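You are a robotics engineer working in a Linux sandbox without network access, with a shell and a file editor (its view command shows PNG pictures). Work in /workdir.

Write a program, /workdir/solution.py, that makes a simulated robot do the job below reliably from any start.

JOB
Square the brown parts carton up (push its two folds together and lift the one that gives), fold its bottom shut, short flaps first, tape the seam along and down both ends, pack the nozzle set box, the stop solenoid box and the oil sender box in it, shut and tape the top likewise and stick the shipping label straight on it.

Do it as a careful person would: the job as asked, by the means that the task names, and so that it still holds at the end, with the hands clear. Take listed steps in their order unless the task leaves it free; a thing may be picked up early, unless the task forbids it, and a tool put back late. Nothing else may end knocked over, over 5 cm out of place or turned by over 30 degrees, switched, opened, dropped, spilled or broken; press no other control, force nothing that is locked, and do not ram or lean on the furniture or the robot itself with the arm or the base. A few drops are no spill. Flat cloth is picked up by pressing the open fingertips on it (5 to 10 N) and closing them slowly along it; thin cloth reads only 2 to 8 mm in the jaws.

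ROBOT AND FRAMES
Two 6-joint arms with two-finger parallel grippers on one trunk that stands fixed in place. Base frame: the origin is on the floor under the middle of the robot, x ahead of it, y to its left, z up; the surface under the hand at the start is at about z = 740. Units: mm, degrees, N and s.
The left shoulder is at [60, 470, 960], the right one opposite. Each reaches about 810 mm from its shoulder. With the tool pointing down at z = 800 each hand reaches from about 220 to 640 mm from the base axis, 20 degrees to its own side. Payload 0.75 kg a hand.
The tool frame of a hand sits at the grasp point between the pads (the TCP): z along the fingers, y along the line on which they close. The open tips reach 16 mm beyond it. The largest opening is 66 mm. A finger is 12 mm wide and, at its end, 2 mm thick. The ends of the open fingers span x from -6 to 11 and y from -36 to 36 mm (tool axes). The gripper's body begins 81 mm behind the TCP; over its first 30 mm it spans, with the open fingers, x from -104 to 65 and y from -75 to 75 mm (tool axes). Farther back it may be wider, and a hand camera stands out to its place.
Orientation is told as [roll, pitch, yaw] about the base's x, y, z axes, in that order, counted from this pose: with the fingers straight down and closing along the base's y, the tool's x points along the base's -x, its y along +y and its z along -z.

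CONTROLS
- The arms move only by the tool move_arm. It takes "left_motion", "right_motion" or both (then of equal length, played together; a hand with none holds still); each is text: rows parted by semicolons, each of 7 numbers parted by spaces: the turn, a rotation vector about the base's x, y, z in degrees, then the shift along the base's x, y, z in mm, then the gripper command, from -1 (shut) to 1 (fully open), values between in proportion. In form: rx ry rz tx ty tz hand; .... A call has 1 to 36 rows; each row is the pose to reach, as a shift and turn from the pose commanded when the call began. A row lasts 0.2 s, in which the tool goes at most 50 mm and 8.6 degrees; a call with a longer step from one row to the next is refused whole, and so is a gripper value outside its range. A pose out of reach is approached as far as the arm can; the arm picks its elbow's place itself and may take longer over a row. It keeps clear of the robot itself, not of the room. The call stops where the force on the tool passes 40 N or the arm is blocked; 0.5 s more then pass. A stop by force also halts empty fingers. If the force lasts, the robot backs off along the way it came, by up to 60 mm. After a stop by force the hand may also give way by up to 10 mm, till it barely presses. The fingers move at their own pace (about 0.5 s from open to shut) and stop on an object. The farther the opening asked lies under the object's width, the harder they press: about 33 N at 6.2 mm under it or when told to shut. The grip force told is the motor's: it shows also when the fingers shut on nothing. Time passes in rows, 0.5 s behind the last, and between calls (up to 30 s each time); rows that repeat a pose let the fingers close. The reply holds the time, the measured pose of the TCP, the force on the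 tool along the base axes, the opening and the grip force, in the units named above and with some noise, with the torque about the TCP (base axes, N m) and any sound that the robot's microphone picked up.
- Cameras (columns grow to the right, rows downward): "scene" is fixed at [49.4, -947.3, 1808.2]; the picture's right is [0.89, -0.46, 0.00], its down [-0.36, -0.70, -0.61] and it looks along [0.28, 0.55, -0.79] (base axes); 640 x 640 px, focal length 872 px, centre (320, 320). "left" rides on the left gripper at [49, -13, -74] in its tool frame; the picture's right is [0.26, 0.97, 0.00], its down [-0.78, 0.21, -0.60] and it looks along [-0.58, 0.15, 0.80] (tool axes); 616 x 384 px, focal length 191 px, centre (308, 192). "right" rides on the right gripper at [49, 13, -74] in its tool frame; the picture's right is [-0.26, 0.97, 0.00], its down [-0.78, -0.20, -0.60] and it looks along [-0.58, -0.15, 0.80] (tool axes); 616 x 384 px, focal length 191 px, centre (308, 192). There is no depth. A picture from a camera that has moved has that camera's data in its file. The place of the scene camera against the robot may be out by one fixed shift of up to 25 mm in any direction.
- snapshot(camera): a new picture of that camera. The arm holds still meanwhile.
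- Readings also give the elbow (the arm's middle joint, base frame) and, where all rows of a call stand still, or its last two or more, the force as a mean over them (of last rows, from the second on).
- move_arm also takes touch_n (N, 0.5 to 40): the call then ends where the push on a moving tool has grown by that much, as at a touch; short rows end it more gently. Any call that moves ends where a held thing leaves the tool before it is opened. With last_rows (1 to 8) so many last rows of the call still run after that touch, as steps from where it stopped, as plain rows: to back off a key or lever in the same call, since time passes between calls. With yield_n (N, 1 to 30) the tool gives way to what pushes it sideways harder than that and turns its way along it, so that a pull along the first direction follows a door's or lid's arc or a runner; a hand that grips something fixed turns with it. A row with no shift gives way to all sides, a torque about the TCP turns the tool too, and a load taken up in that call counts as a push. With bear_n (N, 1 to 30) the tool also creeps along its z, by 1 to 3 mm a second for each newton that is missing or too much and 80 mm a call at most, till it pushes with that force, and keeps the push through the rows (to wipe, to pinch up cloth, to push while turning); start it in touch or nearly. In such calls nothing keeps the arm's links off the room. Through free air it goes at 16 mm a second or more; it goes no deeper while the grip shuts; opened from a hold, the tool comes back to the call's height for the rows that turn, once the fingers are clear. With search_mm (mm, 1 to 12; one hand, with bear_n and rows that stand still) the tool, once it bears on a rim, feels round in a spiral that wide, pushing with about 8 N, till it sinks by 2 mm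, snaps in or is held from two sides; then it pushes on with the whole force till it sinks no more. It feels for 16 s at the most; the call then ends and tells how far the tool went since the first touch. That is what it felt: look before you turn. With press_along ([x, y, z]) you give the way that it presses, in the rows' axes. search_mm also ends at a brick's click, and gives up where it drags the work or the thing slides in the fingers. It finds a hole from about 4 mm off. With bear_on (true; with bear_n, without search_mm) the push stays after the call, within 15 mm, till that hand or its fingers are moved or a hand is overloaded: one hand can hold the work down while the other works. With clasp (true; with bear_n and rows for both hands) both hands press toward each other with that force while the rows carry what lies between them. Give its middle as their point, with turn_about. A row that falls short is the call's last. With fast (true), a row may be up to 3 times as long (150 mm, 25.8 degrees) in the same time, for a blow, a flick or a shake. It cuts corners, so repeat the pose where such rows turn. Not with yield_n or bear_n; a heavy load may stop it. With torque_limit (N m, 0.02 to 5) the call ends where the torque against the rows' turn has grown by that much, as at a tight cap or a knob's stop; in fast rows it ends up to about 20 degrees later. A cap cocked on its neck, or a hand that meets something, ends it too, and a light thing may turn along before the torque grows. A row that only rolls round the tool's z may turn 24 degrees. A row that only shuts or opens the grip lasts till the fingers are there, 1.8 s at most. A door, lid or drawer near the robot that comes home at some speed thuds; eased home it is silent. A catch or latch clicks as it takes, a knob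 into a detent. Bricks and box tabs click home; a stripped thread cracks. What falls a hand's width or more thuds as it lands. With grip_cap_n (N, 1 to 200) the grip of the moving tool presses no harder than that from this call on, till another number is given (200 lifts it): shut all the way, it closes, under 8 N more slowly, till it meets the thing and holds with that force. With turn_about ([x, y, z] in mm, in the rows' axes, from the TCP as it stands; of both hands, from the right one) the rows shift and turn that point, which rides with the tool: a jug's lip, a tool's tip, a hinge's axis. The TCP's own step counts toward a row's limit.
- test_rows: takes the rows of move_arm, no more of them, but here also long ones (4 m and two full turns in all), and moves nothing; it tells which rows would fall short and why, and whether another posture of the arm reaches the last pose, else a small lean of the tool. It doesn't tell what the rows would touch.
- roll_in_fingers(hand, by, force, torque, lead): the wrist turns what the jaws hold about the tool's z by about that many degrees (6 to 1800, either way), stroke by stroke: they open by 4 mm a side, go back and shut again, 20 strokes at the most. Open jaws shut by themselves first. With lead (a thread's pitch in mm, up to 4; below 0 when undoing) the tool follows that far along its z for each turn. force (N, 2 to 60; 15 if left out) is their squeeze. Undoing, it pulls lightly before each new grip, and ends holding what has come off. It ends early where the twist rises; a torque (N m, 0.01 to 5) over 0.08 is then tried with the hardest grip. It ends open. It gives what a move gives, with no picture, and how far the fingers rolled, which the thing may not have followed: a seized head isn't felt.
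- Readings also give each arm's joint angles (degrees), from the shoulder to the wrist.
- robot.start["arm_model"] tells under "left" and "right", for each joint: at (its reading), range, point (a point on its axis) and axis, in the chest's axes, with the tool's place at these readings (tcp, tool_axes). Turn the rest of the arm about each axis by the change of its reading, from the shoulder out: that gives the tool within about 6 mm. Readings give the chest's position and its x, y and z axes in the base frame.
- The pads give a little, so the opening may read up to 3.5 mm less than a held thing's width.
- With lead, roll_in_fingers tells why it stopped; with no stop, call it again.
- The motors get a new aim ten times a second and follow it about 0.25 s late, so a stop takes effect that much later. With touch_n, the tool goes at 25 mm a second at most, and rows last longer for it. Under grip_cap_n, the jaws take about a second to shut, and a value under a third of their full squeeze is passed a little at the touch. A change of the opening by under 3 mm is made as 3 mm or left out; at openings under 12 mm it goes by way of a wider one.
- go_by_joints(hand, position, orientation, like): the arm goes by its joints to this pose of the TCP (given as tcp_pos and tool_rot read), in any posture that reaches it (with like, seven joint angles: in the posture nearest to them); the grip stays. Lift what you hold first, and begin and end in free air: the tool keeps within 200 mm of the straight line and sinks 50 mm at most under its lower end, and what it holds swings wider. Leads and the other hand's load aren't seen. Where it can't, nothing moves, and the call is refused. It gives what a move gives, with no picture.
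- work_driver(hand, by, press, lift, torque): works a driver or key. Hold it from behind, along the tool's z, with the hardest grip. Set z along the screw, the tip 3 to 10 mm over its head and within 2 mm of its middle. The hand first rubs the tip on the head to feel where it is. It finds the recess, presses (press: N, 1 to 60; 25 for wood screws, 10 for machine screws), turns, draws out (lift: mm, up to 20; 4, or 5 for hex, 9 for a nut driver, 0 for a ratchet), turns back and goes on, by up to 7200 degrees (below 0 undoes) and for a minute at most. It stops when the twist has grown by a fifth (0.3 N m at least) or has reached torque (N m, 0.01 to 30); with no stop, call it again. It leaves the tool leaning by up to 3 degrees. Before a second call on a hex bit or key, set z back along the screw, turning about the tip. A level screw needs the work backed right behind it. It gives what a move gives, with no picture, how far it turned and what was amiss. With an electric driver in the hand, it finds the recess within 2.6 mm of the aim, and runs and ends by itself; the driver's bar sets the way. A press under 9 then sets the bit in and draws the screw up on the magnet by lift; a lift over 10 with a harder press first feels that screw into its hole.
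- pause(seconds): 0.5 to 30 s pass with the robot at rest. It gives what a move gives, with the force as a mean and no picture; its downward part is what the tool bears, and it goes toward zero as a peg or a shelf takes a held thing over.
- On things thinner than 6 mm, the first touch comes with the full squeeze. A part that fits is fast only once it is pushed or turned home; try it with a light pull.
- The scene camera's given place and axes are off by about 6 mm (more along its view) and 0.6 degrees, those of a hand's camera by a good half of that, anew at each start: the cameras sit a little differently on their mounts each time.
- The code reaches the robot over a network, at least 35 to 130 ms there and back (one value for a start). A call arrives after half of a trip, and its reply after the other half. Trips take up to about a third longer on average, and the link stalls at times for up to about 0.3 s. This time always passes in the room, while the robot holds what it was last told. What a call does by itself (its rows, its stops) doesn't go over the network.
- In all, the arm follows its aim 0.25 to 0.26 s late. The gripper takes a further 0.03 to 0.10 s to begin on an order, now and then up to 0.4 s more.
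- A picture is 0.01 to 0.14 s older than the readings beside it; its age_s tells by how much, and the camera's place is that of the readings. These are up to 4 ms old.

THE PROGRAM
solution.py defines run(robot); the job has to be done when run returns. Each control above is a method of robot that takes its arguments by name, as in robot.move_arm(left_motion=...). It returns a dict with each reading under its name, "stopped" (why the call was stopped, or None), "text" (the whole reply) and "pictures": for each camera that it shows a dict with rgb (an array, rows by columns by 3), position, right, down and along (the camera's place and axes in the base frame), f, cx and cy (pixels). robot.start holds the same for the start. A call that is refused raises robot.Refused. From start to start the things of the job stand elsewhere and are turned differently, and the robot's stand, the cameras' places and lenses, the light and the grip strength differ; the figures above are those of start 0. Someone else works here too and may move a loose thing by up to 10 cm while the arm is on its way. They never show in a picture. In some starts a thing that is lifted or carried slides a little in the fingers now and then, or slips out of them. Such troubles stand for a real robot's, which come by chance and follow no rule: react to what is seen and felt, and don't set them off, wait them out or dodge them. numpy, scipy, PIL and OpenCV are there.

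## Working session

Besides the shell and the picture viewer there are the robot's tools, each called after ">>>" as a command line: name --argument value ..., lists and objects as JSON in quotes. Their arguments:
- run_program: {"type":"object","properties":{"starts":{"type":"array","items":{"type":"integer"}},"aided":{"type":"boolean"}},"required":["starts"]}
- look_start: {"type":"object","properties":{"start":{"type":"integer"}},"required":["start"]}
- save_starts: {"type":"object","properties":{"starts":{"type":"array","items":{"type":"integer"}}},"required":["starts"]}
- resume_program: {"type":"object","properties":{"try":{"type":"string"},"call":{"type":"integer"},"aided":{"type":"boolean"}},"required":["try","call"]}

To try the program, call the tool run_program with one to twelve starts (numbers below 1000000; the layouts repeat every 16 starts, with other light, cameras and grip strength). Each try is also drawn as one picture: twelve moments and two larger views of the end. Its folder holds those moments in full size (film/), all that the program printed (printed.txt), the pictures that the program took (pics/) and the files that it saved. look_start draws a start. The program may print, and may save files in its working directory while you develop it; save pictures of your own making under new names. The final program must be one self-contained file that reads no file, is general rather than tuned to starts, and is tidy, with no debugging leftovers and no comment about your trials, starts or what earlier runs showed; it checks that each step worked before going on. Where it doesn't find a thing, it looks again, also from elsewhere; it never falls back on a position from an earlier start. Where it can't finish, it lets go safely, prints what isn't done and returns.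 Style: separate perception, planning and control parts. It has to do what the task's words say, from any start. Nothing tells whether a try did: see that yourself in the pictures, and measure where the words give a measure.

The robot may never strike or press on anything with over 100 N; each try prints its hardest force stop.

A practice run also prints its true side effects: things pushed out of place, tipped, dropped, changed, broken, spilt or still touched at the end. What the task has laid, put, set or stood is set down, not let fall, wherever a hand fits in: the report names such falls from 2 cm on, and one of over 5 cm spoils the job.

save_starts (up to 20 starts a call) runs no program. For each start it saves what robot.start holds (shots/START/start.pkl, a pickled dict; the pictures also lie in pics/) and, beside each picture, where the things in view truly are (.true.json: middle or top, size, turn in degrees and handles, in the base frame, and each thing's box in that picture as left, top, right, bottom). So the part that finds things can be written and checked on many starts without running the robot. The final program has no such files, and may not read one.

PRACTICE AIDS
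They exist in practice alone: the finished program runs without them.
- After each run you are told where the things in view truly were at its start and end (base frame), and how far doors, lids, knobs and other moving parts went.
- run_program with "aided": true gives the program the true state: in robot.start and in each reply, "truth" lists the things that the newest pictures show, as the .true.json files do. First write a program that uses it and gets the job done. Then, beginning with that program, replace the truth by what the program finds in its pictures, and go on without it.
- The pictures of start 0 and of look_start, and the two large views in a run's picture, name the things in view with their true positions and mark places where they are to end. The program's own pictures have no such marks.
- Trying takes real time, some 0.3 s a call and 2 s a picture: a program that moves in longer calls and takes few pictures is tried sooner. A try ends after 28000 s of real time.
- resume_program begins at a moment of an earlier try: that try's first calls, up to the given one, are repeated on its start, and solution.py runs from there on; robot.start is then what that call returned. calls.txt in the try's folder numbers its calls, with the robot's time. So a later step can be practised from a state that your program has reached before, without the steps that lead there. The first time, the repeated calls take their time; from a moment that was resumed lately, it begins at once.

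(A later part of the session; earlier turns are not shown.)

```bash
cd /workdir; ls; ls src dev runs | head -150; wc -l src/*.py
```

```text
__pycache__
dev
pics
runs
shots
solution.py
src
start0
dev:
ctl0.py
e1.py
e2.py
e3.py
e4.py
e5.py
e6.py
e7.py
fake.py
gun0.py
kin.py
last.sh
lay.json
layouts.py
lib0.py
log.sh
mk.sh
mont.py
rect.py
sq0.py
stubs.py
vis.py

runs:
002_start0
003_start0
004_start6
005_start3
006_start2
007_start2
008_start2
009_start2
010_start2
011_start2
012_start0
013_start0
014_start0
015_start0
016_start0
017_start2
018_start2
019_start2
020_start2
021_start2
022_start2
023_start2
024_start2
025_start2
026_start2
027_start2
027_start21
027_start38
028_start2
029_start2
030_start2
031_start2
032_start2
033_start2
034_start2
035_start2
036_start2
037_start2
038_start2
039_start2
040_start2
041_start2
042_start2
043_start2
044_start2
045_start2
046_start2
047_start2
048_start2
049_start2
050_start2
051_start2
052_start2
053_start2
054_start2
055_start2
056_start2
057_start2
058_start2
059_start2
060_start2
061_start2
062_start2
063_start2
064_start2
065_start2
066_start2
067_start2
068_start2
069_start2
070_start2
071_start5
071_start6
071_start7
072_start0
072_start1
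072_start10
072_start11
072_start12
072_start13
072_start14
072_start15
072_start3
072_start4
072_start8
072_start9
073_start0
073_start2
074_start0
074_start2
075_start13
075_start2

src:
ctl.py
dev.py
geo.py
job.py
plan.py
see.py
things.py
  163 src/ctl.py
   98 src/dev.py
  143 src/geo.py
  234 src/job.py
  310 src/plan.py
  474 src/see.py
  144 src/things.py
 1566 total
```

```bash
cd /workdir; cat src/geo.py src/things.py
```

```text
import collections
import functools
import itertools
import math
import re

import cv2
import numpy as np
from scipy.optimize import least_squares
from scipy.spatial.transform import Rotation

# ======================================================================================
# Geometry
# ======================================================================================

X, Y, Z = np.eye(3)
TOOL_DOWN = np.diag([-1.0, 1.0, -1.0])


def vec(*values):
    return np.array(values, float)


def norm(v):
    return float(np.linalg.norm(v))


def unit(v):
    return np.asarray(v, float) / norm(v)


def sin(degrees):
    return math.sin(math.radians(degrees))


def cos(degrees):
    return math.cos(math.radians(degrees))


def heading(v):
    return math.degrees(math.atan2(v[1], v[0]))


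def wrap(angle, period=360.0):
    return (angle + period / 2) % period - period / 2


def from_rotvec(w):
    return cv2.Rodrigues(np.radians(w))[0]


def rotvec(R):
    return Rotation.from_matrix(R).as_rotvec(degrees=True)


def turn(axis, degrees):
    return from_rotvec(unit(axis) * degrees)


def from_rpy(rpy):
    return Rotation.from_euler("xyz", rpy, degrees=True).as_matrix() @ TOOL_DOWN


def tool_axes(fingers, closing):
    """The tool's orientation with its z along `fingers` and its y as near as can be to `closing`."""
    z = unit(fingers)
    y = unit(closing - np.dot(closing, z) * z)
    return np.column_stack([np.cross(y, z), y, z])


class Frame:
    """A level frame: an origin and a heading."""

    def __init__(self, origin, yaw):
        self.origin, self.yaw = np.array(origin, float), yaw
        self.R = turn(Z, yaw)
        self.x, self.y = self.R[:, 0], self.R[:, 1]

    def at(self, x, y, z=0.0):
        return self.origin + self.R @ vec(x, y, z)

    def place(self, points):
        return self.origin + points @ self.R.T

    def local(self, points):
        return (points - self.origin) @ self.R


# ======================================================================================
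# Arm model (poses are those of the point between the fingertips)
# ======================================================================================

HANDS = ("left", "right")
SHOULDER = {"left": vec(60, 470, 960), "right": vec(60, -470, 960)}
MIRROR = {"left": -1, "right": 1}
UPPER_ARM, FOREARM, ELBOW_BEND = 305.9, 300.0, 11.31
TIP = 16.0
WRIST_TO_TIP = 199.8 + TIP
JOINT_RANGE = np.array([[-175, 175], [-104, 70], [2, 178], [-175, 175], [-105, 126], [-175, 175]], float)
FULL_OPENING = 66.0


def reach_left(hand, p, R):
    """How much farther the wrist could go from the shoulder."""
    return UPPER_ARM + FOREARM - norm(p - WRIST_TO_TIP * R[:, 2] - SHOULDER[hand])


def inverse_kinematics(hand, p, R, flipped=False):
    def corner(a, b, opposite):
        return math.acos(max(-1.0, min(1.0, (a * a + b * b - opposite * opposite) / (2 * a * b))))

    w = p - WRIST_TO_TIP * R[:, 2] - SHOULDER[hand]
    q1 = math.atan2(w[1], w[0])
    bend = math.radians(ELBOW_BEND)
    q2 = math.atan2(math.hypot(w[0], w[1]), w[2]) - corner(UPPER_ARM, norm(w), FOREARM) - bend
    q3 = math.pi - corner(UPPER_ARM, FOREARM, norm(w)) + bend
    M = (turn(Z, math.degrees(q1)) @ turn(Y, math.degrees(q2 + q3))).T @ R
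    s, m = -1 if flipped else 1, MIRROR[hand]
    q4 = math.atan2(s * M[1, 2], s * M[0, 2])
    q5 = s * math.acos(max(-1.0, min(1.0, M[2, 2])))
    q6 = math.atan2(s * M[2, 1], -s * M[2, 0])
    return np.degrees([m * q1, q2, q3, m * q4, q5, m * q6])


def nearest_joints(hand, p, R, near):
    options = [near + wrap(inverse_kinematics(hand, p, R, flipped) - near) for flipped in (False, True)]
    return min(options, key=lambda q: np.abs(q - near).sum())


def forward_kinematics(hand, q):
    m = MIRROR[hand]
    R = turn(Z, m * q[0]) @ turn(Y, q[1])
    elbow = SHOULDER[hand] + R @ vec(sin(ELBOW_BEND), 0, cos(ELBOW_BEND)) * UPPER_ARM
    R = R @ turn(Y, q[2])
    wrist = elbow + R[:, 2] * FOREARM
    R = R @ turn(Z, m * q[3]) @ turn(Y, q[4]) @ turn(Z, m * q[5])
    return wrist + R[:, 2] * WRIST_TO_TIP, R


def joint_give(q):
    """Per joint: how far it sags off its command, and how far friction lets it trail (degrees)."""
    lever = abs(UPPER_ARM * sin(q[1] + ELBOW_BEND) + FOREARM * sin(q[1] + q[2])) / 400
    return vec(0, 1.15 * lever, 0.4, 0, -0.13, 0), vec(0.22, 0.35 + 0.7 * lever, 0.55, 0.25, 0.3, 0.27)


# ======================================================================================
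# Shapes. A solid is convex and given by its corners; a model maps parameters to (colour, solid) pairs.
# ======================================================================================

TABLE = 740.0
HALF_LENGTH, HALF_WIDTH, HALF_HEIGHT, HALF_CARD, FLAP = 102.0, 71.75, 50.5, 1.75, 71.5
UPRIGHT_TOP = TABLE + 2 * (HALF_HEIGHT + HALF_CARD)
UPTURNED_TOP = UPRIGHT_TOP + FLAP - HALF_CARD
CARTON, GUN, LABEL = "carton", "tape gun", "label"
BOXES = {"nozzle set box": ("yellow", 105, 40, 32), "oil sender box": ("orange", 60, 40, 40),
         "stop solenoid box": ("green", 85, 50, 45)}
GUN_LEVEL, GUN_ROLLER, GUN_ROLL = 769.0, vec(141.5, -52, 0), vec(37, 7, 0)
LABEL_LEVEL, LABEL_HALF_LENGTH, LABEL_HALF_WIDTH = 815.0, 50.0, 31.0


def block(xs, ys, zs):
    return np.array([(x, y, z) for x in xs for y in ys for z in zs], float)


def rod(a, b, radius, sides=8):
    axis = unit(b - a)
    across = unit(np.cross(axis, X if abs(axis[0]) < 0.8 else Y))
    angles = np.linspace(0, 2 * np.pi, sides, endpoint=False)[:, None]
    ring = radius * (np.cos(angles) * across + np.sin(angles) * np.cross(axis, across))
    return np.vstack([a + ring, b + ring])


def placed(solid, origin, R):
    return origin + solid @ R.T


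def on_table(parts, x, y, yaw, z=0.0):
    R = turn(Z, yaw)
    return [(colour, placed(solid, vec(x, y, z), R)) for colour, solid in parts]


def filled(solids):
    """Points spread through convex solids."""
    clouds = []
    for solid in solids:
        a, b = np.triu_indices(len(solid), 1)
        clouds += [solid] + [solid[a] + share * (solid[b] - solid[a]) for share in (0.25, 0.5, 0.75)]
    points = np.vstack(clouds)
    return points[np.unique(np.round(points / 8), axis=0, return_index=True)[1]]


def finger_wedges(opening):
    """The pointed ends of the fingers, in the tool's axes from the point between the fingertips."""
    wedge = np.vstack([block((-2.3, 8.4), (0, 2), (-0.4,)), block((-11.4, 26.7), (0, 19.3), (-70,))]) + Y * opening / 2
    return [wedge, wedge * (1, -1, 1)]


def finger_solids(opening):
    finger = np.vstack([block((-5, 11), (-1, 4), (1,)), block((-14, 23), (-1, 28), (-48,)),
                        block((-18, 26), (-1, 42), (-80,))]) + Y * opening / 2
    return [finger, finger * (1, -1, 1)]


HAND_BODY = [block((-35, 25), (-75, 75), (-135, -97)), block((0, 70), (-28, 28), (-150, -92)),
             block((-122, -30), (-25, 25), (-170, -118)), rod(vec(0, 0, -130), vec(0, 0, -230), 42)]


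def arm_solids(hand, p, R, opening):
    q = inverse_kinematics(hand, p, R)
    swivel = turn(Z, MIRROR[hand] * q[0]) @ turn(Y, q[1])
    elbow = SHOULDER[hand] + swivel @ vec(sin(ELBOW_BEND), 0, cos(ELBOW_BEND)) * UPPER_ARM
    links = [rod(SHOULDER[hand] - 130 * Z, SHOULDER[hand] + 30 * Z, 75), rod(SHOULDER[hand], elbow, 50),
             rod(elbow - 45 * swivel[:, 1], elbow + 45 * swivel[:, 1], 65), rod(elbow, p - WRIST_TO_TIP * R[:, 2], 45)]
    return links + [placed(solid, p, R) for solid in HAND_BODY + finger_solids(opening)]


def box_model(name):
    colour, length, width, height = BOXES[name]
    parts = [(colour, block((-length / 2, length / 2), (-width / 2, width / 2), (0, height)))]
    return lambda v: on_table(parts, *v, TABLE)


GUN_PARTS = [("blue", block((-153, -23), (-30, -5), (-15, 15))),
             ("card", rod(GUN_ROLL - 24 * Z, GUN_ROLL + 24 * Z, 54.5, 20)),
             ("card", np.array([(x, y, z) for x, y in ((85, 31), (84, 30), (130, -57)) for z in (-24, 24)], float))]


def gun_model(v):
    return on_table(GUN_PARTS, *v, GUN_LEVEL)


LABEL_SHEET = block((-LABEL_HALF_LENGTH, LABEL_HALF_LENGTH), (-LABEL_HALF_WIDTH, LABEL_HALF_WIDTH), (0,))
FEEDER = block((-27, 93), (-59, 59), (TABLE - LABEL_LEVEL, 0))


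def label_model(level):
    """From the label's middle; x points away from its free end."""
    return lambda v: on_table([("white", LABEL_SHEET)], *v, level)


FLAT_SOLIDS = [block((-99, 241), (-50, 50), (1, 9)), block((-97, 39), (-118.5, 118.5), (5, 9)),
               block((43, 239), (-122, 122), (8, 11)), block((-97, 99), (-122, 122), (0, 3.5))]


def flat_carton(v):
    """From the middle of the wall that lies underneath; x runs from the fold that stays to the one that lifts."""
    return on_table([("card", solid) for solid in FLAT_SOLIDS], *v, TABLE)


def carton_solids(upper, lower, corner=90.0):
    """Walls and flaps about the carton's middle, z along the tube. Flaps go by their side: +x, -x, +y, -y."""
    slant = vec(cos(corner), sin(corner), 0)
    sides = [(X * HALF_LENGTH, slant, HALF_WIDTH, HALF_HEIGHT - 3.5), (slant * HALF_WIDTH, -X, HALF_LENGTH, HALF_HEIGHT)]
    solids = []
    for i, (middle, along, half, crease) in enumerate(sides):
        for j, sign in enumerate((1, -1)):
            outward = sign * np.cross(along, Z)
            wall = block((-half, half), (-HALF_CARD, HALF_CARD), (-crease, crease))
            solids.append(placed(wall, sign * middle, np.column_stack([along, outward, Z])))
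            for up, angle in ((Z, upper[2 * i + j]), (-Z, lower[2 * i + j])):
                flap = block((3 - half, half - 3), (-HALF_CARD, HALF_CARD), (0, FLAP))
                axes = [along, outward * cos(angle) + up * sin(angle), up * cos(angle) - outward * sin(angle)]
                solids.append(placed(flap, sign * middle + up * crease, np.column_stack(axes)))
    return solids


OPEN, SHUT = (0, 0, 0, 0), (90, 90, 90, 90)


def lying_carton(v):
    """Placed like the flat carton, and opened to the angle v[3]."""
    middle = vec(HALF_WIDTH * cos(v[3]), 0, HALF_CARD + HALF_WIDTH * sin(v[3]))
    solids = [placed(solid, middle, turn(X, 90)) for solid in carton_solids(OPEN, OPEN, v[3])]
    return on_table([("card", solid) for solid in solids], *v[:3], TABLE)


def standing_carton(top):
    """Parameters: the place, the heading of the long side and the angles of the four upper flaps."""
    lower = SHUT if top == UPRIGHT_TOP else OPEN
    return lambda v: on_table([("card", solid) for solid in carton_solids(v[3:7], lower)], *v[:3],
                              top - HALF_HEIGHT - HALF_CARD)


def tipped_carton(v):
    """On an end wall, with the shut bottom towards its x."""
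    solids = [solid @ turn(Y, -90).T for solid in carton_solids(OPEN, SHUT)]
    return on_table([("card", solid) for solid in solids], *v, TABLE + HALF_LENGTH + HALF_CARD)
```

```bash
cd /workdir; cat src/ctl.py src/job.py
```

```text
# ======================================================================================
# Control
# ======================================================================================

ROWS_PER_CALL, ROW_SHIFT, ROW_TURN = 36, 49.0, 8.4


def between(a, b, share):
    """The pose that lies a share of the way from pose a to pose b."""
    return a[0] + (b[0] - a[0]) * share, from_rotvec(rotvec(b[1] @ a[1].T) * share) @ a[1]


def steps_needed(a, b, shift, angle):
    return max(1, math.ceil(norm(b[0] - a[0]) / shift), math.ceil(norm(rotvec(b[1] @ a[1].T)) / angle))


class Arm:
    """One arm: what it reads, where it is meant to be, and the command that brings it there."""

    def __init__(self, name, reply):
        self.name, self.offsets = name, np.zeros(6)
        self.read(reply)
        self.opening = min(FULL_OPENING, self.width)
        self.lead = vec(0, 0.1, 0.1, 0, 0, 0)
        self.rebase()

    def read(self, reply):
        R = from_rpy(reply[self.name + "_tool_rot"])
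        self.told = vec(*reply[self.name + "_tcp_pos"]) + TIP * R[:, 2], R
        self.force = vec(*reply[self.name + "_ft_force"])
        self.width = reply[self.name + "_gripper_width"]
        angles = reply[self.name + "_joint angles"]
        self.joints = nearest_joints(self.name, *self.told, vec(*angles[:2], *angles[3:])) + self.offsets
        self.p, self.R = forward_kinematics(self.name, self.joints)

    def correct(self, offsets):
        """From now on, poses are true ones: the joints stand by `offsets` off their readings."""
        self.joints, self.offsets = self.joints + offsets - self.offsets, offsets
        self.p, self.R = forward_kinematics(self.name, self.joints)
        self.rebase()

    def command_for(self, q, lead):
        sag, trail = joint_give(q)
        return forward_kinematics(self.name, q - self.offsets - sag + trail * lead)

    def rebase(self):
        """In free air: takes the pose as read for the goal, and infers the command from it."""
        self.goal, self.goal_joints = (self.p, self.R), self.joints
        self.command = self.command_for(self.joints, self.lead)

    def halted(self):
        """After a stop the robot commands the pose at which it stands."""
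        sag, trail = joint_give(self.joints)
        self.lead = np.clip(sag / trail, -1, 1)
        self.goal, self.goal_joints = (self.p, self.R), self.joints
        self.command = self.told

    def aim(self, pose):
        """The command for the next goal: each joint is led by as much as friction holds it back."""
        q = nearest_joints(self.name, *pose, self.goal_joints)
        self.lead = np.clip(self.lead + (q - self.goal_joints) / 0.12, -1, 1)
        self.goal, self.goal_joints = pose, q
        return self.command_for(q, self.lead)

    def lag(self):
        return self.goal[0] - self.p


class Rig:
    """Both arms and the cameras. A waypoint is (position, orientation, opening); None keeps a part."""

    def __init__(self, robot):
        self.robot, self.reply = robot, robot.start
        self.arms = {name: Arm(name, robot.start) for name in HANDS}
        self.left, self.right = self.arms["left"], self.arms["right"]

    def take(self, reply):
        self.reply = reply
        for arm in self.arms.values():
            arm.read(reply)

    def shoot(self, *cameras):
        arms = {name: (arm.joints - arm.offsets, arm.width) for name, arm in self.arms.items()}
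        return [Shot(camera, self.robot.snapshot(camera=camera)["pictures"][camera], arms) for camera in cameras]

    def move(self, left=None, right=None, step=40.0, swing=7.0, dwell=0, free=False, **options):
        """Straight moves through waypoints, `step` mm and `swing` degrees a row. False if stopped."""
        routes = {name: route if isinstance(route, list) else [route]
                  for name, route in (("left", left), ("right", right)) if route is not None}
        last = {name: (*self.arms[name].goal, self.arms[name].opening) for name in routes}
        paths = {name: [] for name in routes}
        for i in range(max(map(len, routes.values()))):
            ends = {}
            for name, route in routes.items():
                given = (*route[min(i, len(route) - 1)], None, None)
                ends[name] = tuple(old if new is None else new for new, old in zip(given, last[name]))
            n = max(steps_needed(last[name], ends[name], step, swing) for name in routes)
            for name, end in ends.items():
                paths[name] += [(*between(last[name], end, k / n), end[2]) for k in range(1, n + 1)]
            last = ends
        return self.follow({name: path + path[-1:] * dwell for name, path in paths.items()}, free, **options)

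    def travel(self, left=None, right=None):
        """A move through free air in which every joint turns evenly."""
        ends = {name: end for name, end in (("left", left), ("right", right)) if end is not None}
        lines, n = {}, 1
        for name, end in ends.items():
            first = self.arms[name].goal_joints
            lines[name] = first, inverse_kinematics(name, end[0], end[1]) - first
            poses = [forward_kinematics(name, first + lines[name][1] * k / 12) for k in range(13)]
            n = max(n, *(steps_needed(a, b, 44 / 12, 7.6 / 12) for a, b in zip(poses, poses[1:])))
        return self.follow({name: [(*forward_kinematics(name, first + change * k / n), ends[name][2])
                                   for k in range(1, n + 1)] for name, (first, change) in lines.items()}, True)

    def settle(self, tolerance=1.5, **poses):
        """In free air: corrects until the hands read the given poses."""
        for _ in range(3):
            if all(norm(self.arms[name].p - pose[0]) < tolerance for name, pose in poses.items()):
                return
            self.move(free=True, **poses)

    def follow(self, paths, free, **options):
        """Plays rows of poses. Only a stop for something that left the fingers is passed over."""
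        while any(paths.values()):
            rows, owners = {name: [] for name in paths}, []
            last = {name: self.arms[name].command for name in paths}
            for i in range(len(next(iter(paths.values())))):
                aims = {name: self.arms[name].aim(path[i][:2]) for name, path in paths.items()}
                n = max(steps_needed(last[name], aims[name], ROW_SHIFT, ROW_TURN) for name in paths)
                for name, aim in aims.items():
                    rows[name] += [(*between(last[name], aim, k / n), paths[name][i][2]) for k in range(1, n + 1)]
                last, owners = aims, owners + [i] * n
            played = len(owners)
            for first in range(0, len(owners), ROWS_PER_CALL):
                if not self.send({name: part[first:first + ROWS_PER_CALL] for name, part in rows.items()}, options):
                    slip = re.search(r"row (\d+).*left the tool", self.reply["stopped"] or "")
                    if not slip:
                        return False
                    played = min(played, first + int(slip[1]))
                    break
            paths = {name: path[owners[played - 1] + 1:] for name, path in paths.items()}
        if free:
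            for name in paths:
                self.arms[name].rebase()
        return True

    def send(self, rows, options):
        motions = {}
        for name, part in rows.items():
            p0, R0 = self.arms[name].command
            motions[name + "_motion"] = ";".join(
                " ".join("%.3f" % v for v in (*rotvec(R @ R0.T), *(p - p0 - TIP * (R - R0)[:, 2]),
                                              2 * opening / FULL_OPENING - 1)) for p, R, opening in part)
        self.take(self.robot.move_arm(**motions, **options))
        done = not self.reply["stopped"] and "out of reach" not in self.reply["text"]
        for name, part in rows.items():
            arm = self.arms[name]
            arm.command, arm.opening = part[-1][:2], part[-1][2]
            if not done:
                arm.halted()
        return done


# ======================================================================================
# The job
# ======================================================================================

CLEAR_LEVEL = 960.0


class Unfinished(Exception):
    pass


class Worker:
    """Looking and getting about, which every step of the job needs."""

    def __init__(self, robot):
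        self.rig = Rig(robot)
        self.left, self.right = self.rig.left, self.rig.right
        self.eyes, self.poses = None, {}

    def pictures(self, *cameras):
        return [self.eyes.picture(shot) for shot in self.rig.shoot(*cameras)]

    def rise(self, *hands):
        low = {hand: raised(hand, self.rig.arms[hand].goal, CLEAR_LEVEL) for hand in hands
               if self.rig.arms[hand].goal[0][2] < CLEAR_LEVEL - 5}
        if low:
            self.rig.move(free=True, **low)

    def hop(self, **poses):
        """Up, across and down to the given poses. A hand that is not named goes to its rest."""
        poses = {**REST, **poses}
        moving = {hand: pose for hand, pose in poses.items()
                  if steps_needed(self.rig.arms[hand].goal, pose, 8, 3) > 1 or pose is not REST[hand]}
        for _ in range(2):
            self.rise(*moving)
            if not moving or self.rig.travel(**{hand: raised(hand, pose, CLEAR_LEVEL) for hand, pose in moving.items()}):
                break
        low = {hand: pose for hand, pose in moving.items() if pose[0][2] < CLEAR_LEVEL}
        if low and not self.rig.move(free=True, **low):
            raise Unfinished("something is in the way of the hands")

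    def look(self, target, finder):
        """Looks at a place from more and more sides till the finder gives something."""
        pictures = []
        for variant in range(3):
            self.hop(**side_views(vec(*target), variant))
            pictures += self.pictures(*HANDS, "scene")
            found = finder(pictures)
            if found is not None:
                return found
        return None

    def overview(self, variant):
        shots = []
        for i, poses in enumerate(survey_poses(variant)):
            self.hop(**poses)
            shots += self.rig.shoot(*HANDS, *["scene"] * (i % 4 == 0))
        return shots

    def locate(self, name):
        """Finds a thing on the table near where it was last seen, else anywhere."""
        last = self.poses[name]
        pose = self.look((*last[:2], TABLE), lambda pictures: FINDERS[name](pictures, around(last, 180)))
        for variant in range(2):
            if pose is None:
                pose = FINDERS[name]([self.eyes.picture(shot) for shot in self.overview(variant)])
        if pose is None:
            raise Unfinished(f"the {name} is nowhere to be seen")
        self.poses[name] = pose

    def still_there(self, name, hand, tolerance):
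        """Looks from where the hand hovers, and takes the thing's pose from that if it has hardly changed."""
        last = self.poses[name]
        fit = Fit(MODELS[name], last, (8, 8, 5), self.pictures(hand, "scene"))
        pose = sure(fit)
        if pose is None or norm((pose - last)[:2]) > tolerance or abs(pose[2] - last[2]) > 12:
            return False
        self.poses[name] = pose
        return True

    def survey(self):
        """Finds everything, and calibrates the arms and cameras on it."""
        for variant in range(3):
            shots = self.overview(variant)
            self.eyes = Eyes(shots)
            self.eyes.calibrate(shots, [(flat_carton, spot_flat_carton([self.eyes.picture(shot) for shot in shots]))])
            pictures = [self.eyes.picture(shot) for shot in shots]
            found = {name: finder(pictures) for name, finder in FINDERS.items()}
            found = {name: pose for name, pose in found.items() if pose is not None}
            if CARTON in found:
                fit = self.eyes.calibrate(shots, [(MODELS[name], pose) for name, pose in found.items()])
                self.poses.update(zip(found, fit.values.reshape(-1, 3)))
                if len(self.poses) == len(FINDERS) and fit.agreement > 0.75:
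                    for hand, arm in self.rig.arms.items():
                        arm.correct(self.eyes.offsets[hand])
                    return
        raise Unfinished("not found: " + ", ".join(name for name in FINDERS if name not in self.poses))

    def room(self, but=()):
        return room_of(self.poses, *(name for name in self.poses if name not in but))


class Job(Worker):

    # ---- boxes

    def take_box(self, name, hold):
        """False if the box isn't where it was thought to be, or isn't caught."""
        hand, arm = hold.hand, self.rig.arms[hold.hand]
        self.hop(**{hand: raised(hand, box_grip(name, self.poses[name], hold, 85), 0)})
        if not self.still_there(name, hand, 15):
            return False
        pose = self.poses[name]
        self.rig.settle(**{hand: box_grip(name, pose, hold, 35)})
        self.rig.move(step=12, **{hand: box_grip(name, pose, hold)})
        if norm(arm.lag()) < 9:
            self.rig.move(dwell=3, **{hand: (None, None, 0)})
            if self.holds_box(name, hand):
                return True
        self.rig.move(dwell=2, **{hand: (None, None, FULL_OPENING)})
        self.rig.move(free=True, **{hand: box_grip(name, pose, hold, 60)})
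        return False

    def holds_box(self, name, hand):
        return -6 < self.rig.arms[hand].width - BOXES[name][2] < 4

    def carry_box(self, name, spots, *spot_costs):
        for _ in range(4):
            room = self.room(but=[name])
            hold, spot = plan_carry(name, self.poses, room, spots, *spot_costs)
            hand, level = hold.hand, hold._replace(roll=0)
            if self.take_box(name, hold):
                self.rig.move(step=25, free=True, **{hand: carrying_way(name, self.poses[name], spot, hold, room)})
                if self.holds_box(name, hand):
                    self.rig.move(step=15, **{hand: box_grip(name, spot, level, lift=10, opening=0)})
                    self.rig.move(step=5, **{hand: box_grip(name, spot, level, lift=-4, opening=0)})
                    self.rig.move(dwell=2, **{hand: box_grip(name, spot, level, lift=-1)})
                    self.rig.move(step=20, free=True, **{hand: raised(hand, box_grip(name, spot, level, 85), 0)})
                    self.poses[name] = spot
                    if self.still_there(name, hand, 15):
                        return
            self.locate(name)
        raise Unfinished(f"the {name} can't be moved")

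    def clear_space(self, space):
        for name in BOXES:
            if obstacles_of(name, self.poses[name])[0].distance(space) < 10:
                self.carry_box(name, parking_spots(), parking_cost(name, space))

    # ---- squaring

    def slide_flat_carton(self):
        """Makes room, and slides the flat carton to where both hands can get at its folds."""
        self.station = work_station(self.poses)
        place = squaring_place(self.poses)
        for _ in range(5):
            self.clear_space(np.vstack([squaring_space(self.poses[CARTON], place), work_space(self.station)]))
            start = self.poses[CARTON]
            if norm((start - place)[:2]) < 12 and abs(start[2] - place[2]) < 4:
                return
            p, R, opening = flat_presser(on_bench(start))
            self.hop(right=(p + 130 * Z, R, opening))
            if self.still_there(CARTON, "right", 25):
                way = [flat_presser(on_bench(pose)) for pose in (self.poses[CARTON], *flat_way(self.poses[CARTON], place, 6))]
                self.rig.move(right=(way[0][0] + 15 * Z, way[0][1]))
                self.rig.move(right=(way[0][0] - 9 * Z, way[0][1]), step=5)
                self.rig.move(right=[(p - 9 * Z, R) for p, R, _ in way], step=15, swing=4, dwell=2)
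                self.rig.move(right=(self.right.p + 15 * Z, self.right.R), step=10, free=True)
                self.poses[CARTON] = place
            self.locate(CARTON)
        raise Unfinished("the flat carton doesn't slide to its place")

    def open_tube(self, carton):
        """Pushes the folds together and lifts the one that gives, well past square, since card springs back."""
        move = self.rig.move
        self.hop(left=fold_stop(carton, -113, 70), right=fold_wedge(carton, 253, 70))
        move(left=fold_stop(carton, -113, 15), right=fold_wedge(carton, 253, 15), free=True)
        move(left=fold_stop(carton, -113, -8), right=fold_wedge(carton, 253, -8), step=5, dwell=1)
        low = self.left.p[2] - fold_stop(carton, 0, 0)[0][2]
        level = self.right.p[2] - fold_wedge(carton, 0, 0)[0][2]
        self.dbg("touch %.0f %.0f" % (low, level))
        move(left=fold_stop(carton, -97, low - 4), right=fold_wedge(carton, 228, level - 3), step=4)
        self.dbg("pushed")
        move(right=[fold_lifter(carton, angle, level) for angle in (5, 10, 15, 20, 25)], step=6)
        self.dbg("lifted")
        move(left=fold_stop(carton, -98, low - 4, 22), right=[fold_notch(carton, angle, 4, level) for angle in (35, 45, 60)], step=10)
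        self.dbg("60")
        move(right=[fold_notch(carton, 75, 4, level), fold_notch(carton, 88, 6, level), fold_notch(carton, 88, 12, level)], step=8)
        self.dbg("88")
        p, R = self.left.goal
        move(left=[(p - 8 * carton.x + 25 * Z, R), raised("left", (p - 60 * carton.x, R), CLEAR_LEVEL)], free=True)
        move(right=[fold_notch(carton, angle, 12, level) for angle in (100, 112, 124, 136)], step=8, dwell=1)
        self.dbg("136")
        move(right=[fold_notch(carton, angle, squeeze, level) for angle, squeeze in ((122, 6), (106, 0), (96, -50))],
             step=10, free=True)
        self.dbg("released")

    def square_carton(self):
        carton = on_bench(self.poses[CARTON])
        self.open_tube(carton)
        guess = vec(*self.poses[CARTON], 90)
        self.tube = self.look(carton.at(0, 0, 70), lambda pictures: find_tube(pictures, guess))
        log("tube", self.tube)

    def stand_upturned(self):
        tube = on_bench(self.tube)
        move = self.rig.move
        self.hop(right=tube_grip(tube, -25, 75, 35))
        move(right=tube_grip(tube, -14, 0, 16), free=True)
        move(right=[tube_grip(tube, 30, 0, 10), tube_grip(tube, 65)], step=15, free=True)
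        self.rig.settle(right=tube_grip(tube, 82))
        move(right=(None, None, 0), dwell=4)
        self.dbg("gripped")
        goal = vec(*self.station, SHORTS_YAW)
        move(right=upturning_way(tube, goal), step=22, swing=6, free=True)
        self.dbg("hanging")
        move(right=wall_grip(goal, -6), step=5, dwell=1)
        self.dbg("down")
        move(right=wall_grip(goal, -2, 36), dwell=2)
        move(right=wall_grip(goal, 110, 36), step=25, free=True)
        self.top, self.mouth = UPTURNED_TOP, vec(*goal, *OPEN)
        self.see_carton()

    def see_carton(self):
        found = self.look((*self.mouth[:2], self.top - 50), lambda pictures: find_standing_carton(pictures, self.top, self.mouth))
        if found is None:
            raise Unfinished("the carton isn't standing where it should")
        self.mouth = found

    def steps(self):
        return [("find the things", self.survey), ("make room", self.slide_flat_carton),
                ("square the carton", self.square_carton), ("stand it bottom up", self.stand_upturned)]
```

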